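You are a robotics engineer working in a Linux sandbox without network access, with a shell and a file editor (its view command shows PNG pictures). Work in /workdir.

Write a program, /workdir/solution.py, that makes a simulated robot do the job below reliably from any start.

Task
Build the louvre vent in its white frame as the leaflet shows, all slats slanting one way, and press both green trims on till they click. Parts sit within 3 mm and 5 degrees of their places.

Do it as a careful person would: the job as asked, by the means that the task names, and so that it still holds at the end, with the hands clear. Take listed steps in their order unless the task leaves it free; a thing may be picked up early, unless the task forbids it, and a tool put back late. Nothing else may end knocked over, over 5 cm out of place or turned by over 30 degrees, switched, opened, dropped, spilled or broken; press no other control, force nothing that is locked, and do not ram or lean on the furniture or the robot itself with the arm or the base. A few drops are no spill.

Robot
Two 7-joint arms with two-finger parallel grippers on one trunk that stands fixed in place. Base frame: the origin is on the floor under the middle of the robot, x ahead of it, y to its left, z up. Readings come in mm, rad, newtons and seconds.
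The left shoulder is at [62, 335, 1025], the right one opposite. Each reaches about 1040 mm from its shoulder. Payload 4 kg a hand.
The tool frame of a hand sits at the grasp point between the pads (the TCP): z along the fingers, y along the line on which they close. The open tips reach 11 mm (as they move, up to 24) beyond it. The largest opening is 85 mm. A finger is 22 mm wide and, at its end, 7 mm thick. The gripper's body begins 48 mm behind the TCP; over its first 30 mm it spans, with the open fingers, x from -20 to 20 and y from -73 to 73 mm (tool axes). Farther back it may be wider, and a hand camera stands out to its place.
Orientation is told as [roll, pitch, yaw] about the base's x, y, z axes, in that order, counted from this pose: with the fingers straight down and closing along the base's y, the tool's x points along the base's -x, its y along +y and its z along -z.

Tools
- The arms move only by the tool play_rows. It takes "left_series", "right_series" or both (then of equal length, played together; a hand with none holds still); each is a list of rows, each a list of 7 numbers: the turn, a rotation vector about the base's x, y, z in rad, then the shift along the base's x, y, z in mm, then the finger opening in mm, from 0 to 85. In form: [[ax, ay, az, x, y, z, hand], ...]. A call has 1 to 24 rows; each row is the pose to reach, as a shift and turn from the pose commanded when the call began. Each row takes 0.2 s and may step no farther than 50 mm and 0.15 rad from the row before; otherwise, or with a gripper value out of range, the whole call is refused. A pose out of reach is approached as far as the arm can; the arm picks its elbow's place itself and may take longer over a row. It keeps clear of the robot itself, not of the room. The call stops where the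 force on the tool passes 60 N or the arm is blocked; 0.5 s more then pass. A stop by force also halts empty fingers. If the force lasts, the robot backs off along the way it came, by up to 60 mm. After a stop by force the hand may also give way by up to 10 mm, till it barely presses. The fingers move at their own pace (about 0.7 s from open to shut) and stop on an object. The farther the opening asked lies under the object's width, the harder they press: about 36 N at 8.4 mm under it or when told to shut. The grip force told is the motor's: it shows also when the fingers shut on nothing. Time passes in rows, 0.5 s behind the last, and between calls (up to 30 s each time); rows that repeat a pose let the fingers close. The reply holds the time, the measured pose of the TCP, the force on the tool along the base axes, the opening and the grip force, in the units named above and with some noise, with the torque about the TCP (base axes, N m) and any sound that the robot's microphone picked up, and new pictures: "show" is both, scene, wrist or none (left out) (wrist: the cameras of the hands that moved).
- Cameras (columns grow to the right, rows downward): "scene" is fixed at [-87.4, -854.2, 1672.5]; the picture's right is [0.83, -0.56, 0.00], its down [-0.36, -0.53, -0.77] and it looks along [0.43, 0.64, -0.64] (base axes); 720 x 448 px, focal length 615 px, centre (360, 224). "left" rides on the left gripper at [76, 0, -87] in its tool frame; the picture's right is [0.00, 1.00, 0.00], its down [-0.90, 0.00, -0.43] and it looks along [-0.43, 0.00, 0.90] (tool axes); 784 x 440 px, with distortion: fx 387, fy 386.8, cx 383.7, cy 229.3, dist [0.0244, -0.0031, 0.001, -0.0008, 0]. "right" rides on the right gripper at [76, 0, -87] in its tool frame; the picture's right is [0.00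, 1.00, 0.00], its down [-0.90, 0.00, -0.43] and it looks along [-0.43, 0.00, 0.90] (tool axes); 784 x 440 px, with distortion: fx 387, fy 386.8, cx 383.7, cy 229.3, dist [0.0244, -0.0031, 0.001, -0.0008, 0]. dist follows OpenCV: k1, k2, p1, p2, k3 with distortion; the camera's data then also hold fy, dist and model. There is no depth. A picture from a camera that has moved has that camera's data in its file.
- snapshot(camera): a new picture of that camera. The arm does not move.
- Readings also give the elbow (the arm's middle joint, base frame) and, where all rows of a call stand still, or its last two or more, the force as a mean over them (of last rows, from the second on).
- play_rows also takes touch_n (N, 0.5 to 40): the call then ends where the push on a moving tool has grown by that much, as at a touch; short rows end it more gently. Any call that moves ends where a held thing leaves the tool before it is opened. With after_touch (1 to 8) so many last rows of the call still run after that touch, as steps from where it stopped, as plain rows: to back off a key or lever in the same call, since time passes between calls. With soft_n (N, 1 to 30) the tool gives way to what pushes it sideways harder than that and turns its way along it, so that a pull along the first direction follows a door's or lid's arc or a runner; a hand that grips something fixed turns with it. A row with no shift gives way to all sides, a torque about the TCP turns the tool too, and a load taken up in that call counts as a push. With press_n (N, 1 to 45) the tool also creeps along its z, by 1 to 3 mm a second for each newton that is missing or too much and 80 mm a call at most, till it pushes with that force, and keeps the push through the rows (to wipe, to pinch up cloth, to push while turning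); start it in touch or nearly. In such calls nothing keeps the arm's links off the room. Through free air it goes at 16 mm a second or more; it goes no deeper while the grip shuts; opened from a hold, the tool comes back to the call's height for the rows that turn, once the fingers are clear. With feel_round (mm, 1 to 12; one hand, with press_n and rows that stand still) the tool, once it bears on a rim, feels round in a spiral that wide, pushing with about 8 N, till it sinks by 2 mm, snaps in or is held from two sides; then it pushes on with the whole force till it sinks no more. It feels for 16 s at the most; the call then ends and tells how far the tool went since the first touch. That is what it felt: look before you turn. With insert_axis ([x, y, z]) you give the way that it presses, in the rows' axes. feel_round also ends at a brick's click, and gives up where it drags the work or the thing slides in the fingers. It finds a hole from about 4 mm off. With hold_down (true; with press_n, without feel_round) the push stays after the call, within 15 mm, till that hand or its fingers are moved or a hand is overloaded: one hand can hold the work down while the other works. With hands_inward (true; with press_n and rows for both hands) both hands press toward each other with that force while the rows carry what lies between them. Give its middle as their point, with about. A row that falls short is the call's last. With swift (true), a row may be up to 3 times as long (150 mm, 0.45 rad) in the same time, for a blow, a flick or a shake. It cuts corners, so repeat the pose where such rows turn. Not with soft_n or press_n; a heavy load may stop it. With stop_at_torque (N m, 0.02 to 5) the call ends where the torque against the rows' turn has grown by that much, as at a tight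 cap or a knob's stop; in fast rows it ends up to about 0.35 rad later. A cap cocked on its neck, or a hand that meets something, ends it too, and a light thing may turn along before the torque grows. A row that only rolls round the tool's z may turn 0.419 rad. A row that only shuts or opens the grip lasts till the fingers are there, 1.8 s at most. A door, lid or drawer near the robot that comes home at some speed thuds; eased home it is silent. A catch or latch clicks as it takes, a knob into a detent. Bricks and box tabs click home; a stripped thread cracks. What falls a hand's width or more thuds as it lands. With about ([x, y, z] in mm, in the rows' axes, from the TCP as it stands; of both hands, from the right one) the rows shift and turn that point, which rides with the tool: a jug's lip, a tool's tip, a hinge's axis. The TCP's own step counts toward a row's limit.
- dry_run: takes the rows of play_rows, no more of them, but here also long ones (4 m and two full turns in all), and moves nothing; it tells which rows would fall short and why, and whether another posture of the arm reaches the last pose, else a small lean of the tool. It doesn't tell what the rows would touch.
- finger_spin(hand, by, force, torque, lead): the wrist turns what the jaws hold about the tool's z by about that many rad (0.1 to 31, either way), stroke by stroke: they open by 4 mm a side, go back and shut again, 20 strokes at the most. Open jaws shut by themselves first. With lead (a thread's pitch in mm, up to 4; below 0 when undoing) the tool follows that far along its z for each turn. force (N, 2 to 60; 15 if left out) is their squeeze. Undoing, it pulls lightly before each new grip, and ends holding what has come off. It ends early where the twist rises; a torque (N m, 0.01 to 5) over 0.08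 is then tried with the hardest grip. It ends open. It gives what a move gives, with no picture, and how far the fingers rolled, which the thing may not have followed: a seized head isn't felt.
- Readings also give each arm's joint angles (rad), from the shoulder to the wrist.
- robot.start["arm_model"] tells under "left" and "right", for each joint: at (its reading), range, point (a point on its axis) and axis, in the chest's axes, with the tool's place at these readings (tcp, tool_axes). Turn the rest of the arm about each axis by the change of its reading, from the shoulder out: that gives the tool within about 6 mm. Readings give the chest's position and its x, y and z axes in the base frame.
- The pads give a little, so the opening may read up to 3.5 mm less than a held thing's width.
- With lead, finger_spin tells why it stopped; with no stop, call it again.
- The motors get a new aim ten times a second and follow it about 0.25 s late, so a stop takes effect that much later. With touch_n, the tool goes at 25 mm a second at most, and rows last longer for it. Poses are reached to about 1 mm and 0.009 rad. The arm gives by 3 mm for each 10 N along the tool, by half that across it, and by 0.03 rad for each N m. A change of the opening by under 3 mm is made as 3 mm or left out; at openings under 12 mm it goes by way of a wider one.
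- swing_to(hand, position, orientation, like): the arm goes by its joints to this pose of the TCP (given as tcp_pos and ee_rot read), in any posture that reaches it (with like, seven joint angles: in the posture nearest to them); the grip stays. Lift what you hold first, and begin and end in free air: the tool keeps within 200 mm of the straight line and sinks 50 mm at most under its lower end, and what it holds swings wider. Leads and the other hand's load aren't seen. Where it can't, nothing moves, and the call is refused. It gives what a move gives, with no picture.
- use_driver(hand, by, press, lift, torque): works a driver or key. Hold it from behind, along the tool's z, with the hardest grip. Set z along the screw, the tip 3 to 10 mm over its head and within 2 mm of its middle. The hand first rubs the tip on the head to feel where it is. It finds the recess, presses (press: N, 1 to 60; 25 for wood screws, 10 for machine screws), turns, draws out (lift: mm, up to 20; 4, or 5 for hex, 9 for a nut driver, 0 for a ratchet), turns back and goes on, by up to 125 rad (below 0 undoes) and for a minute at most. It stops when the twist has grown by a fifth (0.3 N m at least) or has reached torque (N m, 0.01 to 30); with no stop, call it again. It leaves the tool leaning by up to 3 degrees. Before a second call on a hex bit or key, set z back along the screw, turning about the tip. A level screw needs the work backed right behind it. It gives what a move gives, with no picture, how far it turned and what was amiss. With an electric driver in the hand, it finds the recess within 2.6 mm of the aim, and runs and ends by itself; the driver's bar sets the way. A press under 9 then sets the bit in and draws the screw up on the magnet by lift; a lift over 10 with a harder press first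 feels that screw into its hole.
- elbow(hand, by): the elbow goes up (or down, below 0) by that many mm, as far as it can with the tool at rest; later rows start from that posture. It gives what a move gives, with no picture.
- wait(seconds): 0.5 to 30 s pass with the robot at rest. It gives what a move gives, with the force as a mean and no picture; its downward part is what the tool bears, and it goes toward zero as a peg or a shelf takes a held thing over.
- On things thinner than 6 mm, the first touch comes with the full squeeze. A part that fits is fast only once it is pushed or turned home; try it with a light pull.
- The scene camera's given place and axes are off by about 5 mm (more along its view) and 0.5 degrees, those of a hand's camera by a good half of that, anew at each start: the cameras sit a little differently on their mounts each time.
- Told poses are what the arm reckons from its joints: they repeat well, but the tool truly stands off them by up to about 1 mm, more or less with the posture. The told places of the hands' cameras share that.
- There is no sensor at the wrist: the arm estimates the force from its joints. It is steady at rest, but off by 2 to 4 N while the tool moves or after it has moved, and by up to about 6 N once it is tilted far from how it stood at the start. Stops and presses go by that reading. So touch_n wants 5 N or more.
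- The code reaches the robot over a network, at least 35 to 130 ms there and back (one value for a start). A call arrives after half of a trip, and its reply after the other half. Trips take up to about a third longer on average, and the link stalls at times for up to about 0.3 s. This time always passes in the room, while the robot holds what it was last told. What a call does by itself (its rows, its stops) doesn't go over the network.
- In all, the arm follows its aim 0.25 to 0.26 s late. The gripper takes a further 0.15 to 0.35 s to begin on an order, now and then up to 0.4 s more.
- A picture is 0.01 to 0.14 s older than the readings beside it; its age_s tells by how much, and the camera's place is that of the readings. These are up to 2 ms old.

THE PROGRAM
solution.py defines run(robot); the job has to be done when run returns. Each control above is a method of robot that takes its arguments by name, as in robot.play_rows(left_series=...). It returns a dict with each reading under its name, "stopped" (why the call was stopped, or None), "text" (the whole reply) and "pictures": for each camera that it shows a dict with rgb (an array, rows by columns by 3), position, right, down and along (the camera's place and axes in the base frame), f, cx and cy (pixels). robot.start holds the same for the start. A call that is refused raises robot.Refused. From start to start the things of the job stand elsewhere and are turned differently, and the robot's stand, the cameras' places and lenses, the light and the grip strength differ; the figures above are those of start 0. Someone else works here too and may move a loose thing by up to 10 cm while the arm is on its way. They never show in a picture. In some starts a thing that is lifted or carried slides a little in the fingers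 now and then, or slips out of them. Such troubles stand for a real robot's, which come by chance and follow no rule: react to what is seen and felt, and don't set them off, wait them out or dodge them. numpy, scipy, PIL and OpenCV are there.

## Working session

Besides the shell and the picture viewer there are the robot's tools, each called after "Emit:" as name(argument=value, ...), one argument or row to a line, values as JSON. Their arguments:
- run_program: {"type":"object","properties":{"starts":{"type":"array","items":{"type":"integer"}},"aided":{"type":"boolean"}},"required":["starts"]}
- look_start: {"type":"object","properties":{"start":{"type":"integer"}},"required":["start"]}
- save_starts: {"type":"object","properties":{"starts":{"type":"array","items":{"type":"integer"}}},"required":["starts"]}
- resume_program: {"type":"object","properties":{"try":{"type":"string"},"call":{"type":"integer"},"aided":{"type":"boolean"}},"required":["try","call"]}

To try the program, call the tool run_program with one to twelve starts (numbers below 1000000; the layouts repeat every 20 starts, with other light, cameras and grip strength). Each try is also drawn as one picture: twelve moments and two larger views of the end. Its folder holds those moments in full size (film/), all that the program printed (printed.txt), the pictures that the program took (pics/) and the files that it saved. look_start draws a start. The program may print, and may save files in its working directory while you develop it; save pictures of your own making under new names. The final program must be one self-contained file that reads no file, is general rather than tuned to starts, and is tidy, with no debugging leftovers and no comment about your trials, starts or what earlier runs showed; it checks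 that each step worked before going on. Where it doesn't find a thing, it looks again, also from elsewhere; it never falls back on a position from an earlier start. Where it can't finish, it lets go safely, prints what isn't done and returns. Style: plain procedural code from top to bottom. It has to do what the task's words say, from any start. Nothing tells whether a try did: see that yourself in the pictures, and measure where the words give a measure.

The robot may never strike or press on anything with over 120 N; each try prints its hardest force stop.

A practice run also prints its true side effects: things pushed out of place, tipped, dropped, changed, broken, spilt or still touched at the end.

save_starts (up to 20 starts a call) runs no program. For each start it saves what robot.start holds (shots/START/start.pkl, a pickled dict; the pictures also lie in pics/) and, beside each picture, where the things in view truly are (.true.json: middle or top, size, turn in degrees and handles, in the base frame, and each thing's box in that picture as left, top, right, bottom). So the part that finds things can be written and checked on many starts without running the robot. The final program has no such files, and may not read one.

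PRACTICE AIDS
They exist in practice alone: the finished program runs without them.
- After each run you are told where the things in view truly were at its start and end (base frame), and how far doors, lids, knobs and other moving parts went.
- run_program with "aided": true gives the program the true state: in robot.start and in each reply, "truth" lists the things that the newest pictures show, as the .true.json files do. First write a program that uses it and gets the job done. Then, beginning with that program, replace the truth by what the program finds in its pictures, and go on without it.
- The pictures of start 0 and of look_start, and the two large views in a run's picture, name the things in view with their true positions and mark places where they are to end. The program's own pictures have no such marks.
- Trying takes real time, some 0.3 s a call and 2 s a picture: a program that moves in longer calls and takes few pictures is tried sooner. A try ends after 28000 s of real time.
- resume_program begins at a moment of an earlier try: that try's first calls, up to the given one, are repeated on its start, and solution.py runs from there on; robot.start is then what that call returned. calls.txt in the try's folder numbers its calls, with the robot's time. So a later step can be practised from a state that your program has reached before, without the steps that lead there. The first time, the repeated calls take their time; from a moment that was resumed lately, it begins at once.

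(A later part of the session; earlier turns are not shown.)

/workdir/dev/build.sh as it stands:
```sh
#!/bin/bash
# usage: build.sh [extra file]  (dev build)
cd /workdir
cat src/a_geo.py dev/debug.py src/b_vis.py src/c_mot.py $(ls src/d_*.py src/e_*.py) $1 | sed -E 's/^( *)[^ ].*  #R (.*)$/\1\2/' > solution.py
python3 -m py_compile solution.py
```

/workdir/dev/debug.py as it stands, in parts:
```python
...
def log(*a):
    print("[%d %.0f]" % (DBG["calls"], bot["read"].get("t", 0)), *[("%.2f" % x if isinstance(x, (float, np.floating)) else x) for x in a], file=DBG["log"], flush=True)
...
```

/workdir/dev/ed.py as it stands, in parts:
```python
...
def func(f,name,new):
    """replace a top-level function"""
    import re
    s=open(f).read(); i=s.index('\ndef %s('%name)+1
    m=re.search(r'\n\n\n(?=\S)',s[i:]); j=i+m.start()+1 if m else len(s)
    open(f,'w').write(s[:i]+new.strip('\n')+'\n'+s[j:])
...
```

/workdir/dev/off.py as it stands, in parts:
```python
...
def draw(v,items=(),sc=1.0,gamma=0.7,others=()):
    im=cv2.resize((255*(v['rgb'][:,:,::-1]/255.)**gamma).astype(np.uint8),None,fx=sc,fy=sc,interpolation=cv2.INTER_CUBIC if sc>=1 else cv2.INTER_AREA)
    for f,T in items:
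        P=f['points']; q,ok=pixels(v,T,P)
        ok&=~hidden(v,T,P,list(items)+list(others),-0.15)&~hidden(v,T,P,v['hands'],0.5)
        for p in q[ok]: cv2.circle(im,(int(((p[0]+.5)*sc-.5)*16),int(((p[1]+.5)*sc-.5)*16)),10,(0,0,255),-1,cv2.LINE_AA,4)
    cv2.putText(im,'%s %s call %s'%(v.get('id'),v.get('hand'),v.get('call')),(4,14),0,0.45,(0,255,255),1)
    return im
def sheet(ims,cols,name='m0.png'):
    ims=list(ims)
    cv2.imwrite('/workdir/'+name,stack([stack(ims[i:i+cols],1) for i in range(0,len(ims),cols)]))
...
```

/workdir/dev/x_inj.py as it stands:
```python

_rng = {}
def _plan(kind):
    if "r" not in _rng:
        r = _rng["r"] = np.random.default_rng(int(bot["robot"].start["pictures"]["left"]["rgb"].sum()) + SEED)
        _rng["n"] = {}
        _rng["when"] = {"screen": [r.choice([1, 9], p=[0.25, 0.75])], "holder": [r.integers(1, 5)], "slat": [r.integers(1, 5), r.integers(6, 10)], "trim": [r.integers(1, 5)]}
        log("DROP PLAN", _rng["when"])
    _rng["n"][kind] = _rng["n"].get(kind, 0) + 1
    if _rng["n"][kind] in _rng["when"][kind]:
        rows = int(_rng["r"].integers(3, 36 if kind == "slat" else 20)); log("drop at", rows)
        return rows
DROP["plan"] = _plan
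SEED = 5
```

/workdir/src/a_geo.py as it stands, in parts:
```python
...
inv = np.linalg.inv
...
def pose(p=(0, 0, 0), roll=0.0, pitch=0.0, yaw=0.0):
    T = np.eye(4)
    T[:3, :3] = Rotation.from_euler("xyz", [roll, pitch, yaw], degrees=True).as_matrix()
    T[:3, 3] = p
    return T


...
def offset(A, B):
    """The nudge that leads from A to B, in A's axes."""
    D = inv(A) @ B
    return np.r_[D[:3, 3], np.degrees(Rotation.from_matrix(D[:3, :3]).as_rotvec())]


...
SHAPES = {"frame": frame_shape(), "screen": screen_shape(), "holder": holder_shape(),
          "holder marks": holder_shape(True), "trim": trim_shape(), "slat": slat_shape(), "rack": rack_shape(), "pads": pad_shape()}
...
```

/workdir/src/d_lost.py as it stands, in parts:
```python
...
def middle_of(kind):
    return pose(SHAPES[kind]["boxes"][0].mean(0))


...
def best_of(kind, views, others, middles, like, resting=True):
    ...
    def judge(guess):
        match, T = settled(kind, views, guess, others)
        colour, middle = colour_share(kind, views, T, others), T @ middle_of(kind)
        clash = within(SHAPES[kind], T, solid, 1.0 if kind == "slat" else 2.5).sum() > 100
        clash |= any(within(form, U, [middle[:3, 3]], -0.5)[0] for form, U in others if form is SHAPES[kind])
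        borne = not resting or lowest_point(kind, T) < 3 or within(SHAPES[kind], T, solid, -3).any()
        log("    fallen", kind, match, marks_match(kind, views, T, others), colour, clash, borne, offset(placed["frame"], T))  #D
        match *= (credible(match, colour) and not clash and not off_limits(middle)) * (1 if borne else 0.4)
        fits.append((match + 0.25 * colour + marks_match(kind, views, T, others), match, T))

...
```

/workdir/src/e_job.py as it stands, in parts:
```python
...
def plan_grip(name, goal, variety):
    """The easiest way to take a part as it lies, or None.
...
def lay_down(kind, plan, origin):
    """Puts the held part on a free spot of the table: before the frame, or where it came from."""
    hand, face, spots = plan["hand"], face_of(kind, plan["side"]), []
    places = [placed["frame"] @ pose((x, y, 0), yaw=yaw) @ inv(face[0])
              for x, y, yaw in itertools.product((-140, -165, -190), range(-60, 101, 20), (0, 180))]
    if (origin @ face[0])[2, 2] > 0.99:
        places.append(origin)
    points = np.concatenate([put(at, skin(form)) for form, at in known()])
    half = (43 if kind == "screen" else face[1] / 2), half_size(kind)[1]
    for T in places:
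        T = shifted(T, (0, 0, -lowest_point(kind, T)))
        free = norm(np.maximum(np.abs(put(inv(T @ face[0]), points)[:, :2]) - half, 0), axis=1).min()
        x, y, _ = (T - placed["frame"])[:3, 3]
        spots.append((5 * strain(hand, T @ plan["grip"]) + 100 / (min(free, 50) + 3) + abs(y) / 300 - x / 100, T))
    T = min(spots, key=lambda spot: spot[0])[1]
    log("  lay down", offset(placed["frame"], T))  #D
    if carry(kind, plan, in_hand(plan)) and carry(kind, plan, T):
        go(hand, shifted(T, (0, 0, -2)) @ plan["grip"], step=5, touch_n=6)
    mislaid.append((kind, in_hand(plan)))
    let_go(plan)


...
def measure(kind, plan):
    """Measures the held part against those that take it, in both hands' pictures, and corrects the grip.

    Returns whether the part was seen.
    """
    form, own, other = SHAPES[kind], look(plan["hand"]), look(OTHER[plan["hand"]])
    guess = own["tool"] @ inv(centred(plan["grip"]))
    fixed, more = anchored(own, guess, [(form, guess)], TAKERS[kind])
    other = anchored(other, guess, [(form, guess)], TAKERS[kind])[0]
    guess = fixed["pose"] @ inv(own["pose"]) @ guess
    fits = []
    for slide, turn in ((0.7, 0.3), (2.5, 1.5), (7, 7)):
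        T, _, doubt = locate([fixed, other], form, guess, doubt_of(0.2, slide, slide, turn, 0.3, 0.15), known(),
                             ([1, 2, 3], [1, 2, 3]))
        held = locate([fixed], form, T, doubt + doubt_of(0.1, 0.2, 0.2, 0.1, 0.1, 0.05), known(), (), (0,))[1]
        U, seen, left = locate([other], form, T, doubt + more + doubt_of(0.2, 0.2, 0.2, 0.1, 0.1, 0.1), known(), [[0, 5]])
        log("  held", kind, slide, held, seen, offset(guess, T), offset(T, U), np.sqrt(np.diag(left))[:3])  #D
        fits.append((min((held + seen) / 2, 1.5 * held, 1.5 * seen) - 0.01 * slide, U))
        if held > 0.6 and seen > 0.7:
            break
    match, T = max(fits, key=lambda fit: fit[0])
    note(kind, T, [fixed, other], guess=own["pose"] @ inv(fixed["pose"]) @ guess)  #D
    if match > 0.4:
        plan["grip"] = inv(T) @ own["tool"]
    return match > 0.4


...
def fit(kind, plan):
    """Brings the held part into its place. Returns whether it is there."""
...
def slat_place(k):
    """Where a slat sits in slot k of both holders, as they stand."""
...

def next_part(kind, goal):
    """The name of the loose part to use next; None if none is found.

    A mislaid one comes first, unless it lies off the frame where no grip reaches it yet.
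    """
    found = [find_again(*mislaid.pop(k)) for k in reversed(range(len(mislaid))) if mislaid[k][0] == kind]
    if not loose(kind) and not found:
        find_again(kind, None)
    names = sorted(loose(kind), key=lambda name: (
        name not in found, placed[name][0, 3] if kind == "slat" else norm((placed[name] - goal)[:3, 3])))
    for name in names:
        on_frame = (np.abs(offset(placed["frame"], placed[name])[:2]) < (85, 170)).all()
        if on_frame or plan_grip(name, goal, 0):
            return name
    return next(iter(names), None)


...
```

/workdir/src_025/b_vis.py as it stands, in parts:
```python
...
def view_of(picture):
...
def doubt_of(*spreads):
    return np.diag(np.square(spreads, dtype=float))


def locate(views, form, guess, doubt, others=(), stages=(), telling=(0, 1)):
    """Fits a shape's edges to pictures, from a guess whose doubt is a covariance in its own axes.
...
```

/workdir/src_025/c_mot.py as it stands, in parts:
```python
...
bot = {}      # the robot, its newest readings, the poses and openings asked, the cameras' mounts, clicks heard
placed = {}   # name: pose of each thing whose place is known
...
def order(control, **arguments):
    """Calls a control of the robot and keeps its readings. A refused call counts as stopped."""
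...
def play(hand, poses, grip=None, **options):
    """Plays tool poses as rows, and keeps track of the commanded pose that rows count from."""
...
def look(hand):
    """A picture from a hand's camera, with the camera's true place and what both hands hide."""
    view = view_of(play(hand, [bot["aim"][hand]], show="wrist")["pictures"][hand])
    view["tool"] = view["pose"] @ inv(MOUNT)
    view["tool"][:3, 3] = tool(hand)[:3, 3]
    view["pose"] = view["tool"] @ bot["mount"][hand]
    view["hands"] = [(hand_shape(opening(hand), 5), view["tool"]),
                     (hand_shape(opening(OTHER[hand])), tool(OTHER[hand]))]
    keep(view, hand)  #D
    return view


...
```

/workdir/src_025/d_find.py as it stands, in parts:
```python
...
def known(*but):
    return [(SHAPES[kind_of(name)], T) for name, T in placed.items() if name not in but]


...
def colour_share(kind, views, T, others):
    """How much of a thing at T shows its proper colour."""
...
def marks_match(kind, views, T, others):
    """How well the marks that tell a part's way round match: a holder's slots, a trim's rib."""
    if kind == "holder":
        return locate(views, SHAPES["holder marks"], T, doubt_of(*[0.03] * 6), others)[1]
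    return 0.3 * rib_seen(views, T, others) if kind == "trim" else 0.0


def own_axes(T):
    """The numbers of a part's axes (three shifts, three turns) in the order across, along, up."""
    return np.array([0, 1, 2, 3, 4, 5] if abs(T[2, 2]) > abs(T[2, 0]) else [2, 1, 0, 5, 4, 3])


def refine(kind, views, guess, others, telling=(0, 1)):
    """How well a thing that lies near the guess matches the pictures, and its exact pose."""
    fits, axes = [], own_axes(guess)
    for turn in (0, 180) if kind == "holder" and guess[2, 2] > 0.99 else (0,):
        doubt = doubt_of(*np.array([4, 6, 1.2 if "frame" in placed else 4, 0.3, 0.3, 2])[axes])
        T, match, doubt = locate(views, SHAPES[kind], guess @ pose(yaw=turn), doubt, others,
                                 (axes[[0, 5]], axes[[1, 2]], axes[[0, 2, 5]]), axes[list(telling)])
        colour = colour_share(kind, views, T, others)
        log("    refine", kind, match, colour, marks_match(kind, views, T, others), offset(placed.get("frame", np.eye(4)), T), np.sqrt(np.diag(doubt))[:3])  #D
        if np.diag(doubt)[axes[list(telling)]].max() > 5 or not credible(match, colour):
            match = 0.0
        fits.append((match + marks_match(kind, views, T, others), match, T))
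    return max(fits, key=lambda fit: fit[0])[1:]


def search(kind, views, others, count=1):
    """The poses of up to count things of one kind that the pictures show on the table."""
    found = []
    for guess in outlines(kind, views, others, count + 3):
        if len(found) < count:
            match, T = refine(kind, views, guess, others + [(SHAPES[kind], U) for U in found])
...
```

```bash
cd /workdir && python3 - <<'E'
from dev.ed import *
func(d,'credible','''
def credible(kind, match, colour):
    """Whether a find has its proper colour. With matching edges a little of it will do: slats mirror the table."""
    return colour > (0.15 if match > (0.55 if kind == "slat" else 0.7) else 0.5)
''')
sub(l,'credible(match, colour)','credible(kind, match, colour)')
func(d,'refine','''
def refine(kind, views, guess, others, telling=(0, 1)):
    """How well a thing that lies near the guess matches the pictures, and its exact pose.

    A standing holder is tried both ways round, and a standing slat also as leaning in the rack.
    """
    fits, axes, tries = [], own_axes(guess), [(0, 0.3)]
    if guess[2, 2] > 0.99:
        tries += {"holder": [(180, 0.3)], "slat": [(0, 4.0)]}.get(kind, [])
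    for turn, lean in tries:
        doubt = doubt_of(*np.array([4, 6, 1.2 if "frame" in placed else 4, 0.3, lean, 2])[axes])
        stages = [[0, 4, 5]] * (lean > 1) + [axes[[0, 5]], axes[[1, 2]], axes[[0, 2, 5]]]
        T, match, doubt = locate(views, SHAPES[kind], guess @ pose(yaw=turn), doubt, others, stages, axes[list(telling)])
        colour = colour_share(kind, views, T, others)
        log("    refine", kind, match, colour, marks_match(kind, views, T, others), offset(placed.get("frame", np.eye(4)), T), np.sqrt(np.diag(doubt))[:3])  #D
        if np.diag(doubt)[axes[list(telling)]].max() > 5 or not credible(kind, match, colour):
            match = 0.0
        fits.append((match + marks_match(kind, views, T, others) - 0.03 * lean, match, T))
    return max(fits, key=lambda fit: fit[0])[1:]
''')
sub(c,'''    view = view_of(play(hand, [bot["aim"][hand]], show="wrist")["pictures"][hand])
''','''    reply = play(hand, [bot["aim"][hand]], show="wrist")
    if hand not in reply.get("pictures", ()):
        reply = order("snapshot", camera=hand)
    view = view_of(reply["pictures"][hand])
''')
sub(e,'''    if (origin @ face[0])[2, 2] > 0.99:
''','''    if not plan["side"] and origin[2, 2] > 0.99:
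''')
sub(e,'((0.7, 0.3), (2.5, 1.5), (7, 7))','((0.7, 0.3), (2.5, 1.5), (7, 7), (15, 3))')
E
python3 - <<'E'
import sys
sys.argv=['x']
from dev.off import *
import glob,re
# replay the near looks of slats in some runs
def quiet(*a): pass
import dev.off as off
for run in ['031_start9','030_start48','030_start51','030_start55','030_start58']:
    calls=[(int(m.group(1)),m.group(2)) for m in re.finditer(r'\[(\d+) \d+\]   near look (slat loose \d)',open(f'runs/{run}/log.txt').read())]
    views={L(f)['call']:int(f[-7:-4]) for f in glob.glob(f'runs/{run}/v*.pkl')}
    for c,name in calls:
        v=V(run,views[c]); placed.clear(); placed.update(v['placed'])
        off.log=quiet
        out=[]
        off.log=lambda *a: out.append(a[2])
        m,T=refine('slat',[v],placed[name],known(name),(0,))
        print(run,c,name,'%.2f'%m,np.array(out),offset(placed[name],T))
E
```

```text
031_start9 151 slat loose 0 0.77 [0.77 0.75] [-0.16  0.23 -0.48 -0.03 -0.   -0.03]
031_start9 173 slat loose 1 0.82 [0.82 0.83] [-0.36  0.17 -0.53 -0.01 -0.1  -0.12]
031_start9 197 slat loose 0 0.80 [0.8] [ 0.93  0.92  0.59 -0.13  0.04  0.04]
031_start9 233 slat loose 2 0.82 [0.82 0.85] [ 0.26  0.1  -0.54 -0.01 -0.1  -0.09]
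031_start9 255 slat loose 3 0.81 [0.81 0.84] [-0.01 -0.06 -0.6  -0.03 -0.11 -0.07]
031_start9 276 slat loose 0 0.81 [0.81 0.83] [ 0.04  0.41 -0.6  -0.02 -0.11 -0.24]
031_start9 298 slat loose 4 0.83 [0.83 0.84] [ 0.18 -0.06 -0.56 -0.02 -0.09 -0.08]
031_start9 320 slat loose 5 0.86 [0.86 0.85] [-0.59 -0.88 -0.79 -0.04 -0.08 -0.03]
031_start9 342 slat loose 6 0.83 [0.83 0.83] [ 0.15 -0.46 -0.57 -0.02 -0.1  -0.05]
031_start9 365 slat loose 0 0.63 [0.63] [-0.79  0.38 -0.71 -0.04  0.31  0.1 ]
031_start9 388 slat loose 7 0.77 [0.55 0.77] [-0.23  0.06 -0.2   0.01  5.08 -0.1 ]
031_start9 390 slat loose 7 0.81 [0.47 0.81] [-3.92 -9.58  0.02  0.05  5.    0.13]
031_start9 392 slat loose 7 0.49 [0.49 0.6 ] [-0.06  4.01 -0.06 -0.    0.06 -0.05]
030_start48 95 slat loose 0 0.79 [0.79 0.87] [ 0.32  0.01 -0.16  0.    0.   -0.15]
030_start48 117 slat loose 1 0.87 [0.87 0.88] [ 0.17 -0.12 -0.4  -0.03 -0.08 -0.17]
030_start48 139 slat loose 2 0.86 [0.86 0.86] [-0.04  0.08 -0.2   0.01 -0.12 -0.36]
030_start48 161 slat loose 3 0.83 [0.83 0.84] [-0.04 -0.78 -0.34 -0.02 -0.12 -0.04]
030_start48 183 slat loose 4 0.84 [0.84 0.86] [ 0.13 -0.42 -0.74 -0.03 -0.07 -0.02]
030_start48 205 slat loose 5 0.83 [0.83 0.84] [ 0.13 -0.65 -0.36 -0.02 -0.1  -0.01]
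030_start48 227 slat loose 6 0.79 [0.79 0.81] [ 0.14 -0.21 -0.3   0.   -0.12  0.01]
030_start48 249 slat loose 7 0.86 [0.86 0.86] [ 0.3  -0.15 -0.66 -0.04 -0.1  -0.02]
030_start51 90 slat loose 0 0.87 [0.87 0.83] [ 0.58 -0.26 -0.39  0.    0.05  0.08]
030_start51 112 slat loose 1 0.88 [0.88 0.87] [ 0.5  -0.12 -0.41  0.    0.02  0.05]
030_start51 134 slat loose 2 0.85 [0.85 0.85] [ 0.47 -0.18 -0.48  0.01  0.03  0.05]
030_start51 156 slat loose 3 0.84 [0.84 0.84] [ 0.51 -0.29 -0.28  0.02 -0.    0.1 ]
030_start51 178 slat loose 4 0.78 [0.78 0.8 ] [ 0.52  0.08 -0.69 -0.01 -0.03  0.09]
030_start51 200 slat loose 5 0.74 [0.74 0.75] [ 0.32 -0.83 -0.26 -0.01 -0.02  0.11]
030_start51 222 slat loose 6 0.81 [0.81 0.81] [ 0.47 -0.29 -0.53  0.01 -0.02  0.11]
030_start51 244 slat loose 7 0.80 [0.8  0.81] [ 0.55 -0.64 -0.56  0.01 -0.01  0.12]
030_start55 90 slat loose 0 0.84 [0.84 0.84] [ 0.28 -0.05 -0.68 -0.    0.   -0.09]
030_start55 112 slat loose 1 0.89 [0.89 0.89] [ 0.24 -0.21 -0.7  -0.04 -0.01 -0.07]
030_start55 134 slat loose 2 0.87 [0.87 0.87] [ 0.09 -0.1  -0.59 -0.04 -0.02 -0.04]
030_start55 156 slat loose 3 0.88 [0.88 0.89] [ 0.14 -0.5  -0.47  0.   -0.02 -0.01]
030_start55 178 slat loose 4 0.88 [0.88 0.88] [ 0.4  -0.03 -0.54 -0.02 -0.01 -0.1 ]
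030_start55 200 slat loose 5 0.83 [0.83 0.83] [ 0.36 -0.14 -0.5  -0.04 -0.04  0.  ]
030_start55 222 slat loose 6 0.82 [0.82 0.84] [ 0.19 -0.25 -0.65 -0.02 -0.02  0.03]
030_start55 244 slat loose 7 0.85 [0.85 0.86] [ 0.11 -0.04 -0.54 -0.02 -0.06 -0.08]
030_start58 94 slat loose 0 0.81 [0.81 0.81] [ 0.71 -0.8  -0.18  0.   -0.   -0.04]
030_start58 116 slat loose 1 0.83 [0.83 0.84] [ 0.73 -0.7  -0.47 -0.01 -0.02 -0.06]
030_start58 138 slat loose 2 0.83 [0.83 0.86] [ 0.71  0.01 -0.65 -0.   -0.05 -0.08]
030_start58 160 slat loose 3 0.84 [0.84 0.84] [ 0.78 -0.15 -0.53  0.01 -0.02 -0.09]
030_start58 182 slat loose 4 0.85 [0.85 0.84] [ 0.88  0.04 -0.71 -0.01 -0.03 -0.08]
030_start58 204 slat loose 5 0.85 [0.85 0.85] [ 0.61 -0.42 -0.57  0.   -0.07 -0.07]
030_start58 226 slat loose 6 0.84 [0.84 0.85] [ 0.83 -0.2  -0.4   0.   -0.05 -0.1 ]
030_start58 248 slat loose 7 0.83 [0.83 0.86] [ 0.66 -0.09 -0.47  0.01 -0.07 -0.09]
```

```bash
cd /workdir && python3 - <<'E'
from dev.ed import *
sub(e,'''def next_part(kind, goal):''','''def choose_top(name, goal):
    """A slat has no top or bottom: notes it the way up in which it is taken more easily."""
    ways = []
    for T in (placed[name], placed[name] @ middle_of("slat") @ pose(pitch=180) @ inv(middle_of("slat"))):
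        placed[name] = T
        plan = plan_grip(name, goal, 0)
        ways.append((plan["cost"] if plan else np.inf, T))
    placed[name] = min(ways, key=lambda way: way[0])[1]


def next_part(kind, goal):''')
sub(e,'''    for name in names:
        on_frame =''','''    for name in names:
        if kind == "slat" and placed[name][2, 2] < 0.7:
            choose_top(name, goal)
        on_frame =''')
E
python3 - <<'E'
import sys
sys.argv=['x']
from dev.off import *
import glob,re
run='031_start17'
views={L(f)['call']:int(f[-7:-4]) for f in glob.glob(f'runs/{run}/v*.pkl')}
c=min(k for k in views if k>393)
v=V(run,views[c]); placed.clear(); placed.update(v['placed']); bot['read']=v['read']
print([k for k in placed])
F=placed['frame']
for p in [(-187,0,90,0),(-144,0,-90,0),(-144,0,-90,40),(-144,30,90,-60),(-130,-120,90,80),(-130,160,90,20),(106,-337,90,86)]:
    placed['slat loose 0']=F@pose((p[0],p[1],1.5),pitch=p[2],yaw=p[3])
    print(p); t=time.time(); choose_top('slat loose 0',slat_place(5)); print(time.time()-t)
E
```

```text
['frame', 'trim loose 0', 'trim loose 1', 'rack', 'screen', 'holder far', 'holder near', 'slat 1', 'slat 2', 'slat 3', 'slat 4', 'slat 5', 'slat 6', 'slat 7', 'slat loose 0']
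(-187, 0, 90, 0)
  plan slat loose 0 13.33 right side -90 [-32.33   0.     0.    12.     3.     3.   -89.94]
  plan slat loose 0 7.98 left side 90 [32.33  0.    0.   12.    3.    3.   90.06]
1.4925203323364258
(-144, 0, -90, 0)
  plan slat loose 0 7.98 left side 90 [32.33  0.    0.   12.    3.    3.   90.06]
  plan slat loose 0 13.33 right side -90 [-32.33   0.     0.    12.     3.     3.   -89.94]
1.4833118915557861
(-144, 0, -90, 40)
  plan slat loose 0 7.92 left side 90 [ 40.42   0.     0.    12.     3.     3.   130.06]
  plan slat loose 0 12.83 right side -90 [-32.33   0.     0.    12.     3.     3.   130.06]
1.408416748046875
(-144, 30, 90, -60)
  plan slat loose 0 7.60 left side -90 [-32.33   0.     0.    12.     3.     3.   210.06]
  plan slat loose 0 7.95 left side 90 [32.33  0.    0.   12.    3.    3.   30.06]
0.19426178932189941
(-130, -120, 90, 80)
  plan slat loose 0 12.87 right side -90 [ 32.33   0.     0.    12.     3.     3.   170.06]
  plan slat loose 0 7.99 left side 90 [ 32.33   0.     0.    12.     3.     3.   170.06]
1.8402740955352783
(-130, 160, 90, 20)
  plan slat loose 0 14.19 left side -90 [  8.08   0.     0.    12.     3.     3.   110.06]
  plan slat loose 0 14.19 left side 90 [  8.08   0.     0.    12.     3.     3.   110.06]
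3.608903646469116
(106, -337, 90, 86)
  plan slat loose 0 13.27 right side -90 [-32.33   0.     0.    12.     3.     3.   176.06]
  plan slat loose 0 13.27 right side 90 [-32.33   0.     0.    12.     3.     3.   176.06]
2.0338568687438965
```

```bash
cd /workdir && sed -i 's/^SEED = 5/SEED = 6/' dev/x_inj.py && dev/build.sh dev/x_inj.py && rm -rf src_031 && cp -r src src_031
```

```text
(no output)
```

Emit:
run_program(
  starts=[0,9,1,4,6,10,13,18],
)

```text
start 0: the program ran to its end; ended at 959 s after 446 calls; force stops 0; side effects: none; picture: runs/032_start0/film.png
truly, at the start (base frame, mm): insect screen middle [484.0, 321.0, 749.0], turned 13.0 degrees; slat holder middle [345.0, 2.0, 762.0], turned -86.0 degrees; slat holder middle [421.0, 49.0, 762.0], turned -94.0 degrees; louvre slat middle [399.0, -282.0, 769.0], turned 0.0 degrees; louvre slat middle [433.0, -282.0, 769.0], turned 0.0 degrees; louvre slat middle [467.0, -282.0, 769.0], turned 0.0 degrees; louvre slat middle [501.0, -282.0, 769.0], turned 0.0 degrees; louvre slat middle [535.0, -282.0, 769.0], turned 0.0 degrees; louvre slat middle [569.0, -282.0, 769.0], turned 0.0 degrees; louvre slat middle [603.0, -282.0, 769.0], turned 0.0 degrees; louvre slat middle [637.0, -282.0, 769.0], turned 0.0 degrees; cover trim middle [518.0, 222.0, 746.0], turned 0.0 degrees; cover trim middle [493.0, -177.0, 746.0], turned 0.0 degrees; louvre frame middle [558.0, 20.0, 775.0], turned -90.0 degrees; louvre leaflet middle [843.0, 24.0, 873.0], turned -80.0 degrees
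truly, at the end (base frame, mm): insect screen middle [559.0, 19.0, 752.0], turned 90.0 degrees; slat holder middle [504.0, 20.0, 765.0], turned -90.0 degrees; slat holder middle [614.0, 21.0, 765.0], turned -90.0 degrees; louvre slat middle [559.0, 132.0, 782.0], turned 90.0 degrees; louvre slat middle [558.0, 100.0, 782.0], turned 90.0 degrees; louvre slat middle [558.0, 68.0, 782.0], turned 90.0 degrees; louvre slat middle [559.0, 36.0, 782.0], turned 90.0 degrees; louvre slat middle [558.0, 4.0, 782.0], turned 90.0 degrees; louvre slat middle [559.0, -28.0, 782.0], turned 90.0 degrees; louvre slat middle [559.0, -60.0, 782.0], turned 90.0 degrees; louvre slat middle [559.0, -92.0, 782.0], turned 90.0 degrees; cover trim middle [613.0, 20.0, 809.0], turned 90.0 degrees; cover trim middle [504.0, 20.0, 809.0], turned 90.0 degrees
The vent is built.

start 9: the program ran to its end; ended at 1060 s after 465 calls; force stops 0; side effects: none; picture: runs/032_start9/film.png
truly, at the start (base frame, mm): insect screen middle [551.0, 267.0, 749.0], turned -10.0 degrees; slat holder middle [330.0, -40.0, 762.0], turned 94.0 degrees; slat holder middle [385.0, -41.0, 762.0], turned -87.0 degrees; louvre slat middle [349.0, -332.0, 769.0], turned 0.0 degrees; louvre slat middle [383.0, -332.0, 769.0], turned 0.0 degrees; louvre slat middle [417.0, -332.0, 769.0], turned 0.0 degrees; louvre slat middle [451.0, -332.0, 769.0], turned 0.0 degrees; louvre slat middle [485.0, -332.0, 769.0], turned 0.0 degrees; louvre slat middle [519.0, -332.0, 769.0], turned 0.0 degrees; louvre slat middle [553.0, -332.0, 769.0], turned 0.0 degrees; louvre slat middle [587.0, -332.0, 769.0], turned 0.0 degrees; cover trim middle [468.0, 172.0, 746.0], turned 0.0 degrees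; cover trim middle [432.0, -241.0, 746.0], turned -1.0 degrees; louvre frame middle [508.0, -30.0, 775.0], turned -90.0 degrees; louvre leaflet middle [745.0, -63.0, 873.0], turned -90.0 degrees
truly, at the end (base frame, mm): insect screen middle [508.0, -30.0, 752.0], turned -90.0 degrees; slat holder middle [453.0, -29.0, 765.0], turned -90.0 degrees; slat holder middle [564.0, -29.0, 765.0], turned -90.0 degrees; louvre slat middle [508.0, -142.0, 782.0], turned 90.0 degrees; louvre slat middle [509.0, 82.0, 782.0], turned 90.0 degrees; louvre slat middle [509.0, 50.0, 782.0], turned 90.0 degrees; louvre slat middle [508.0, 18.0, 782.0], turned -90.0 degrees; louvre slat middle [509.0, -14.0, 782.0], turned 90.0 degrees; louvre slat middle [508.0, -46.0, 782.0], turned 90.0 degrees; louvre slat middle [508.0, -78.0, 782.0], turned 90.0 degrees; louvre slat middle [508.0, -110.0, 782.0], turned 90.0 degrees; cover trim middle [563.0, -29.0, 809.0], turned 90.0 degrees; cover trim middle [454.0, -30.0, 809.0], turned 90.0 degrees; louvre leaflet middle [745.0, -63.0, 873.0], turned -90.0 degrees; louvre frame middle [508.0, -29.0, 775.0], turned -90.0 degrees
The vent is built.

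start 1: the program ran to its end; ended at 965 s after 441 calls; force stops 0; side effects: none; picture: runs/032_start1/film.png
truly, at the start (base frame, mm): insect screen middle [630.0, 431.0, 749.0], turned 10.0 degrees; slat holder middle [483.0, 116.0, 762.0], turned -91.0 degrees; slat holder middle [395.0, 111.0, 762.0], turned 102.0 degrees; louvre slat middle [449.0, -182.0, 769.0], turned 0.0 degrees; louvre slat middle [483.0, -182.0, 769.0], turned 0.0 degrees; louvre slat middle [517.0, -182.0, 769.0], turned 0.0 degrees; louvre slat middle [551.0, -182.0, 769.0], turned 0.0 degrees; louvre slat middle [585.0, -182.0, 769.0], turned 0.0 degrees; louvre slat middle [619.0, -182.0, 769.0], turned 0.0 degrees; louvre slat middle [653.0, -182.0, 769.0], turned 0.0 degrees; louvre slat middle [687.0, -182.0, 769.0], turned 0.0 degrees; cover trim middle [546.0, 320.0, 746.0], turned -3.0 degrees; cover trim middle [561.0, -76.0, 746.0], turned -2.0 degrees; louvre frame middle [608.0, 120.0, 775.0], turned -90.0 degrees; louvre leaflet middle [875.0, 89.0, 873.0], turned -95.0 degrees
truly, at the end (base frame, mm): insect screen middle [608.0, 119.0, 752.0], turned 90.0 degrees; slat holder middle [664.0, 121.0, 765.0], turned -90.0 degrees; slat holder middle [554.0, 120.0, 765.0], turned -90.0 degrees; louvre slat middle [609.0, 200.0, 782.0], turned 90.0 degrees; louvre slat middle [610.0, 168.0, 782.0], turned -90.0 degrees; louvre slat middle [609.0, 136.0, 782.0], turned 90.0 degrees; louvre slat middle [609.0, 104.0, 782.0], turned 90.0 degrees; louvre slat middle [610.0, 40.0, 782.0], turned -90.0 degrees; louvre slat middle [609.0, 72.0, 782.0], turned 90.0 degrees; louvre slat middle [609.0, 8.0, 782.0], turned 90.0 degrees; cover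 trim middle [554.0, 120.0, 809.0], turned 90.0 degrees; cover trim middle [663.0, 120.0, 809.0], turned 90.0 degrees; louvre frame middle [608.0, 120.0, 775.0], turned -90.0 degrees
The vent is built.

start 4: the program ran to its end; ended at 986 s after 458 calls; force stops 0; side effects: none; picture: runs/032_start4/film.png
truly, at the start (base frame, mm): insect screen middle [481.0, 339.0, 749.0], turned -173.0 degrees; slat holder middle [426.0, 25.0, 762.0], turned -92.0 degrees; slat holder middle [361.0, -6.0, 762.0], turned 91.0 degrees; louvre slat middle [399.0, -282.0, 769.0], turned 0.0 degrees; louvre slat middle [433.0, -282.0, 769.0], turned 0.0 degrees; louvre slat middle [467.0, -282.0, 769.0], turned 0.0 degrees; louvre slat middle [501.0, -282.0, 769.0], turned 0.0 degrees; louvre slat middle [535.0, -282.0, 769.0], turned 0.0 degrees; louvre slat middle [569.0, -282.0, 769.0], turned 0.0 degrees; louvre slat middle [603.0, -282.0, 769.0], turned 0.0 degrees; louvre slat middle [637.0, -282.0, 769.0], turned 0.0 degrees; cover trim middle [480.0, 221.0, 746.0], turned 6.0 degrees; cover trim middle [491.0, -193.0, 746.0], turned -1.0 degrees; louvre frame middle [558.0, 20.0, 775.0], turned -90.0 degrees
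truly, at the end (base frame, mm): insect screen middle [558.0, 19.0, 752.0], turned -90.0 degrees; slat holder middle [614.0, 20.0, 765.0], turned -90.0 degrees; slat holder middle [504.0, 21.0, 765.0], turned -90.0 degrees; louvre slat middle [559.0, 132.0, 782.0], turned 90.0 degrees; louvre slat middle [559.0, 100.0, 782.0], turned 90.0 degrees; louvre slat middle [559.0, 68.0, 782.0], turned 90.0 degrees; louvre slat middle [559.0, 36.0, 782.0], turned 90.0 degrees; louvre slat middle [558.0, 4.0, 782.0], turned -90.0 degrees; louvre slat middle [558.0, -28.0, 782.0], turned 90.0 degrees; louvre slat middle [558.0, -60.0, 782.0], turned 90.0 degrees; louvre slat middle [558.0, -92.0, 782.0], turned 90.0 degrees; cover trim middle [613.0, 20.0, 809.0], turned 90.0 degrees; cover trim middle [504.0, 20.0, 809.0], turned 90.0 degrees
The vent is built.

start 6: the program ran to its end; ended at 903 s after 420 calls; force stops 0; side effects: none; picture: runs/032_start6/film.png
truly, at the start (base frame, mm): insect screen middle [520.0, 293.0, 749.0], turned 0.0 degrees; slat holder middle [288.0, -53.0, 762.0], turned -96.0 degrees; slat holder middle [358.0, 7.0, 762.0], turned -97.0 degrees; louvre slat middle [349.0, -332.0, 769.0], turned 0.0 degrees; louvre slat middle [383.0, -332.0, 769.0], turned 0.0 degrees; louvre slat middle [417.0, -332.0, 769.0], turned 0.0 degrees; louvre slat middle [451.0, -332.0, 769.0], turned 0.0 degrees; louvre slat middle [485.0, -332.0, 769.0], turned 0.0 degrees; louvre slat middle [519.0, -332.0, 769.0], turned 0.0 degrees; louvre slat middle [553.0, -332.0, 769.0], turned 0.0 degrees; louvre slat middle [587.0, -332.0, 769.0], turned 0.0 degrees; cover trim middle [500.0, 184.0, 746.0], turned 3.0 degrees; cover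 trim middle [440.0, -230.0, 746.0], turned -1.0 degrees; louvre frame middle [508.0, -30.0, 775.0], turned -90.0 degrees
truly, at the end (base frame, mm): insect screen middle [509.0, -30.0, 752.0], turned -90.0 degrees; slat holder middle [453.0, -30.0, 765.0], turned -90.0 degrees; slat holder middle [564.0, -29.0, 765.0], turned -90.0 degrees; louvre slat middle [509.0, 81.0, 782.0], turned 91.0 degrees; louvre slat middle [508.0, 49.0, 782.0], turned 91.0 degrees; louvre slat middle [509.0, 17.0, 782.0], turned 91.0 degrees; louvre slat middle [510.0, -15.0, 782.0], turned 91.0 degrees; louvre slat middle [509.0, -47.0, 782.0], turned 91.0 degrees; louvre slat middle [508.0, -79.0, 782.0], turned 91.0 degrees; louvre slat middle [508.0, -111.0, 782.0], turned 91.0 degrees; louvre slat middle [508.0, -143.0, 782.0], turned 91.0 degrees; cover trim middle [563.0, -30.0, 809.0], turned -90.0 degrees; cover trim middle [454.0, -30.0, 809.0], turned -90.0 degrees; louvre leaflet middle [762.0, -128.0, 873.0], turned -95.0 degrees; louvre frame middle [508.0, -30.0, 775.0], turned -90.0 degrees
The vent is built.

start 10: the program ran to its end; ended at 1082 s after 476 calls; force stops 0; side effects: none; picture: runs/032_start10/film.png
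truly, at the start (base frame, mm): insect screen middle [544.0, 292.0, 749.0], turned 8.0 degrees; slat holder middle [403.0, -27.0, 762.0], turned -90.0 degrees; slat holder middle [443.0, -34.0, 762.0], turned -91.0 degrees; louvre slat middle [399.0, -332.0, 769.0], turned 0.0 degrees; louvre slat middle [433.0, -332.0, 769.0], turned 0.0 degrees; louvre slat middle [467.0, -332.0, 769.0], turned 0.0 degrees; louvre slat middle [501.0, -332.0, 769.0], turned 0.0 degrees; louvre slat middle [535.0, -332.0, 769.0], turned 0.0 degrees; louvre slat middle [569.0, -332.0, 769.0], turned 0.0 degrees; louvre slat middle [603.0, -332.0, 769.0], turned 0.0 degrees; louvre slat middle [637.0, -332.0, 769.0], turned 0.0 degrees; cover trim middle [530.0, 200.0, 746.0], turned 0.0 degrees; cover trim middle [488.0, -240.0, 746.0], turned 0.0 degrees; louvre frame middle [558.0, -30.0, 775.0], turned -90.0 degrees
truly, at the end (base frame, mm): insect screen middle [559.0, -30.0, 752.0], turned -90.0 degrees; slat holder middle [503.0, -29.0, 765.0], turned -90.0 degrees; slat holder middle [614.0, -28.0, 765.0], turned -90.0 degrees; louvre slat middle [558.0, 83.0, 782.0], turned 90.0 degrees; louvre slat middle [558.0, 51.0, 782.0], turned 90.0 degrees; louvre slat middle [558.0, 19.0, 782.0], turned 90.0 degrees; louvre slat middle [558.0, -13.0, 782.0], turned 90.0 degrees; louvre slat middle [559.0, -45.0, 782.0], turned 90.0 degrees; louvre slat middle [559.0, -77.0, 782.0], turned 90.0 degrees; louvre slat middle [560.0, -109.0, 782.0], turned 90.0 degrees; louvre slat middle [559.0, -141.0, 782.0], turned -90.0 degrees; cover trim middle [613.0, -29.0, 809.0], turned 90.0 degrees; cover trim middle [504.0, -29.0, 809.0], turned -90.0 degrees; louvre frame middle [558.0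, -29.0, 775.0], turned -90.0 degrees; louvre leaflet middle [798.0, -93.0, 873.0], turned -90.0 degrees
The vent is built.

start 13: the program ran to its end; ended at 718 s after 201 calls; force stops 0; side effects: none; picture: runs/032_start13/film.png
truly, at the start (base frame, mm): insect screen middle [475.0, 287.0, 749.0], turned -7.0 degrees; slat holder middle [349.0, -39.0, 762.0], turned -82.0 degrees; slat holder middle [423.0, -24.0, 762.0], turned -91.0 degrees; louvre slat middle [399.0, -332.0, 769.0], turned 0.0 degrees; louvre slat middle [433.0, -332.0, 769.0], turned 0.0 degrees; louvre slat middle [467.0, -332.0, 769.0], turned 0.0 degrees; louvre slat middle [501.0, -332.0, 769.0], turned 0.0 degrees; louvre slat middle [535.0, -332.0, 769.0], turned 0.0 degrees; louvre slat middle [569.0, -332.0, 769.0], turned 0.0 degrees; louvre slat middle [603.0, -332.0, 769.0], turned 0.0 degrees; louvre slat middle [637.0, -332.0, 769.0], turned 0.0 degrees; cover trim middle [565.0, 174.0, 746.0], turned -6.0 degrees; cover trim middle [490.0, -242.0, 746.0], turned 0.0 degrees; louvre frame middle [558.0, -30.0, 775.0], turned -90.0 degrees
truly, at the end (base frame, mm): insect screen middle [557.0, -31.0, 752.0], turned -90.0 degrees; slat holder middle [349.0, -39.0, 762.0], turned -82.0 degrees; slat holder middle [581.0, -30.0, 761.0], turned -90.0 degrees; louvre slat middle [399.0, -332.0, 769.0], turned 0.0 degrees; louvre slat middle [433.0, -332.0, 769.0], turned 0.0 degrees; louvre slat middle [467.0, -332.0, 769.0], turned 0.0 degrees; louvre slat middle [501.0, -332.0, 769.0], turned 0.0 degrees; louvre slat middle [535.0, -332.0, 769.0], turned 0.0 degrees; louvre slat middle [569.0, -332.0, 769.0], turned 0.0 degrees; louvre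 slat middle [603.0, -332.0, 769.0], turned 0.0 degrees; louvre slat middle [637.0, -332.0, 769.0], turned 0.0 degrees; cover trim middle [565.0, 174.0, 746.0], turned -6.0 degrees; cover trim middle [490.0, -242.0, 746.0], turned 0.0 degrees; louvre frame middle [559.0, -31.0, 775.0], turned -90.0 degrees
Not done: holder far, holder near, slat 1, slat 2, slat 3, slat 4, slat 5, slat 6, slat 7, slat 8, trim far, trim near

start 18: the program ran to its end; ended at 836 s after 409 calls; force stops 0; side effects: none; picture: runs/032_start18/film.png
truly, at the start (base frame, mm): insect screen middle [537.0, 339.0, 749.0], turned -11.0 degrees; slat holder middle [401.0, 16.0, 762.0], turned -88.0 degrees; slat holder middle [322.0, 22.0, 762.0], turned 91.0 degrees; louvre slat middle [399.0, -282.0, 769.0], turned 0.0 degrees; louvre slat middle [433.0, -282.0, 769.0], turned 0.0 degrees; louvre slat middle [467.0, -282.0, 769.0], turned 0.0 degrees; louvre slat middle [501.0, -282.0, 769.0], turned 0.0 degrees; louvre slat middle [535.0, -282.0, 769.0], turned 0.0 degrees; louvre slat middle [569.0, -282.0, 769.0], turned 0.0 degrees; louvre slat middle [603.0, -282.0, 769.0], turned 0.0 degrees; louvre slat middle [637.0, -282.0, 769.0], turned 0.0 degrees; cover trim middle [475.0, 223.0, 746.0], turned -3.0 degrees; cover trim middle [519.0, -186.0, 746.0], turned 1.0 degrees; louvre frame middle [558.0, 20.0, 775.0], turned -90.0 degrees; louvre leaflet middle [833.0, 8.0, 873.0], turned -102.0 degrees
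truly, at the end (base frame, mm): insect screen middle [559.0, 19.0, 752.0], turned 90.0 degrees; slat holder middle [613.0, 20.0, 765.0], turned -90.0 degrees; slat holder middle [504.0, 21.0, 765.0], turned -90.0 degrees; louvre slat middle [558.0, 132.0, 782.0], turned 90.0 degrees; louvre slat middle [559.0, 100.0, 782.0], turned 90.0 degrees; louvre slat middle [559.0, 68.0, 782.0], turned 90.0 degrees; louvre slat middle [559.0, 36.0, 782.0], turned 90.0 degrees; louvre slat middle [558.0, 4.0, 782.0], turned 90.0 degrees; louvre slat middle [559.0, -28.0, 782.0], turned 90.0 degrees; louvre slat middle [559.0, -60.0, 782.0], turned 90.0 degrees; louvre slat middle [558.0, -92.0, 782.0], turned 90.0 degrees; cover trim middle [504.0, 20.0, 809.0], turned 90.0 degrees; cover trim middle [613.0, 20.0, 809.0], turned -90.0 degrees
The vent is built.
```

```bash
cd /workdir && dev/lg 032_start13 "STEP holder" | head -90; for r in 0 9 1 4 6 10 18; do echo $r $(grep -c "LOST" runs/032_start$r/log.txt) $(grep -c "lay down" runs/032_start$r/log.txt) $(grep -c "not found" runs/032_start$r/log.txt); done
```

```text
[34 87] STEP holder far
[34 87]   plan holder loose 1 3.40 right side 0 [  0.     0.     0.    12.    43.87   9.5  268.56]
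[34 87]   plan holder loose 1 3.40 right side 0 [  0.     0.     0.    12.    43.87   9.5  268.56]
[40 105]   near look holder loose 1 0.94 [ 0.03  0.12  0.23 -0.    0.    0.01]
[44 111]   at grip [-0.38 -0.26  0.09  0.08 -0.02 -0.22] [0.1, -0.6, 0.3]
[46 113]   gap 11.90 32.60 [-0.2, 0.0, 0.1]
[46 113] drop at 15
[49 122]    reply play_rows ['INJECTED DROP']
[49 122]   LOST holder [54.9  -1.09 92.34 -0.26 -0.11 -0.07]
[60 142]   FOUND holder 0.83 [ 42.28   0.35  12.22   0.11 -67.67   0.02] up [0.93 0.   0.38]
[60 142]   plan holder loose 1 None
[60 142]   DRAG right [  0.03 -25.     0.  ] 53.80
[64 184]    reply play_rows ["stopped in row 9 (right hand): TOUCH"]
[65 188]   dragged [  1.65 -22.22   1.  ] [3.6, 4.5, 4.9]
[66 190]   SHORT right [ 1.8  -2.7  -3.5   0.4   0.17 -0.  ]
[76 206]   FOUND holder 0.81 [ 42.43  -1.29  13.24   0.02 -69.44   0.06] up [ 0.94 -0.    0.35]
[76 206]   plan holder loose 1 17.54 left side 90 [ 33.33   0.   -16.     5.     1.18   1.18  90.06]
[80 247]   near look holder loose 1 0.76 [-0.17  0.93 -1.45  0.19  0.14 -0.16]
[85 256]    reply play_rows ["stopped in row 12 (left hand): TOUCH"]
[85 256]   at grip [-0.03 -0.01  0.46 -0.22 -0.1  -0.07] [-0.6, -0.3, 0.6]
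[87 258]    reply play_rows ['stopped in row 2 (left hand): the held thing left the tool; the commanded pose is now the measured one']
[87 258]   gap 12.70 33.20 [-12.7, 6.1, 13.3]
[89 262]   SHORT left [ 0.52  5.42 -6.22 -0.   -0.11 -0.01]
[100 284]   FOUND holder 0.90 [ 42.5   -0.92  12.35   0.04 -68.18  -0.02] up [0.93 0.   0.37]
[100 284]   plan holder loose 1 None
[100 284]   DRAG right [-0. 25.  0.] 52.86
[104 325]    reply play_rows ["stopped in row 9 (right hand): TOUCH"]
[105 330]   dragged [ 1.5  23.12  1.02] [2.2, -4.0, 6.0]
[115 347]   FOUND holder 0.88 [ 42.52   0.54  12.38   0.05 -68.17   0.02] up [0.93 0.   0.37]
[115 347]   plan holder loose 1 None
[115 347]   DRAG right [  0.02 -25.     0.  ] 56.07
[119 389]    reply play_rows ["stopped in row 11 (right hand): TOUCH"]
[120 393]   dragged [  1.29 -20.73   1.19] [1.6, 6.0, 5.9]
[121 395]   SHORT right [ 1.8  -3.8  -3.7   0.4   0.17 -0.06]
[131 412]   FOUND holder 0.90 [ 42.57  -0.82  12.27   0.04 -68.31  -0.01] up [0.93 0.   0.37]
[131 412]   plan holder loose 1 None
[131 412]   DRAG right [-0.01 25.    0.  ] 54.80
[135 453]    reply play_rows ["stopped in row 9 (right hand): TOUCH"]
[136 457]   dragged [ 1.76 23.42  0.96] [1.9, -3.8, 5.3]
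[146 474]   FOUND holder 0.88 [ 42.55   0.54  12.39   0.05 -68.28  -0.  ] up [0.93 0.   0.37]
[146 474]   plan holder loose 1 None
[146 474]   DRAG right [  0.01 -25.     0.  ] 54.58
[150 516]    reply play_rows ["stopped in row 10 (right hand): TOUCH"]
[151 520]   dragged [  0.97 -21.74   1.13] [3.5, 4.3, 4.1]
[152 522]   SHORT right [ 1.3  -3.19 -3.21  0.4   0.17 -0.06]
[162 538]   FOUND holder 0.90 [ 42.57  -0.86  12.28   0.03 -68.27  -0.01] up [0.93 0.   0.37]
[162 538]   plan holder loose 1 None
[162 538]   DRAG right [-0.01 25.    0.  ] 54.42
[166 580]    reply play_rows ["stopped in row 9 (right hand): TOUCH"]
[167 584]   dragged [ 1.15 23.76  1.24] [2.2, -1.2, 3.3]
[177 601]   FOUND holder 0.89 [ 42.53   0.53  12.41   0.04 -68.25  -0.  ] up [0.93 0.   0.37]
[177 601]   plan holder loose 1 None
[177 601]   DRAG right [  0.01 -25.     0.  ] 53.50
[181 643]    reply play_rows ["stopped in row 10 (right hand): TOUCH"]
[182 647]   dragged [  1.49 -22.73   0.99] [2.3, 5.1, 5.3]
[183 649]   SHORT right [ 2.31 -1.9  -3.9   0.4   0.23 -0.  ]
[193 666]   FOUND holder 0.88 [ 42.35  -1.26  12.5   -0.06 -67.68   0.05] up [ 0.93 -0.    0.38]
[193 666]   plan holder loose 1 None
[193 666]   DRAG right [-0. 25.  0.] 53.61
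[197 707]    reply play_rows ["stopped in row 10 (right hand): TOUCH"]
[198 712]   dragged [ 2.09 23.04  0.53] [2.9, -3.9, 6.1]
0 3 0 0
9 3 0 0
1 3 0 0
4 3 0 0
6 4 0 0
10 3 1 0
18 2 0 0
```

```bash
cd /workdir && python3 - <<'E'
import sys
sys.argv=['x']
from dev.off import *
import glob
run='032_start13'
views={L(f)['call']:int(f[-7:-4]) for f in glob.glob(f'runs/{run}/v*.pkl')}
sel=[views[k] for k in sorted(views) if 52<=k<=60 or 78<=k<=86]
print(sel)
ims=[draw(V(run,i),sc=1.0) for i in sel[:4]+sel[-2:]]
sheet(ims,2)
E
```

```text
[17, 18, 19, 20, 25, 26, 27]
```

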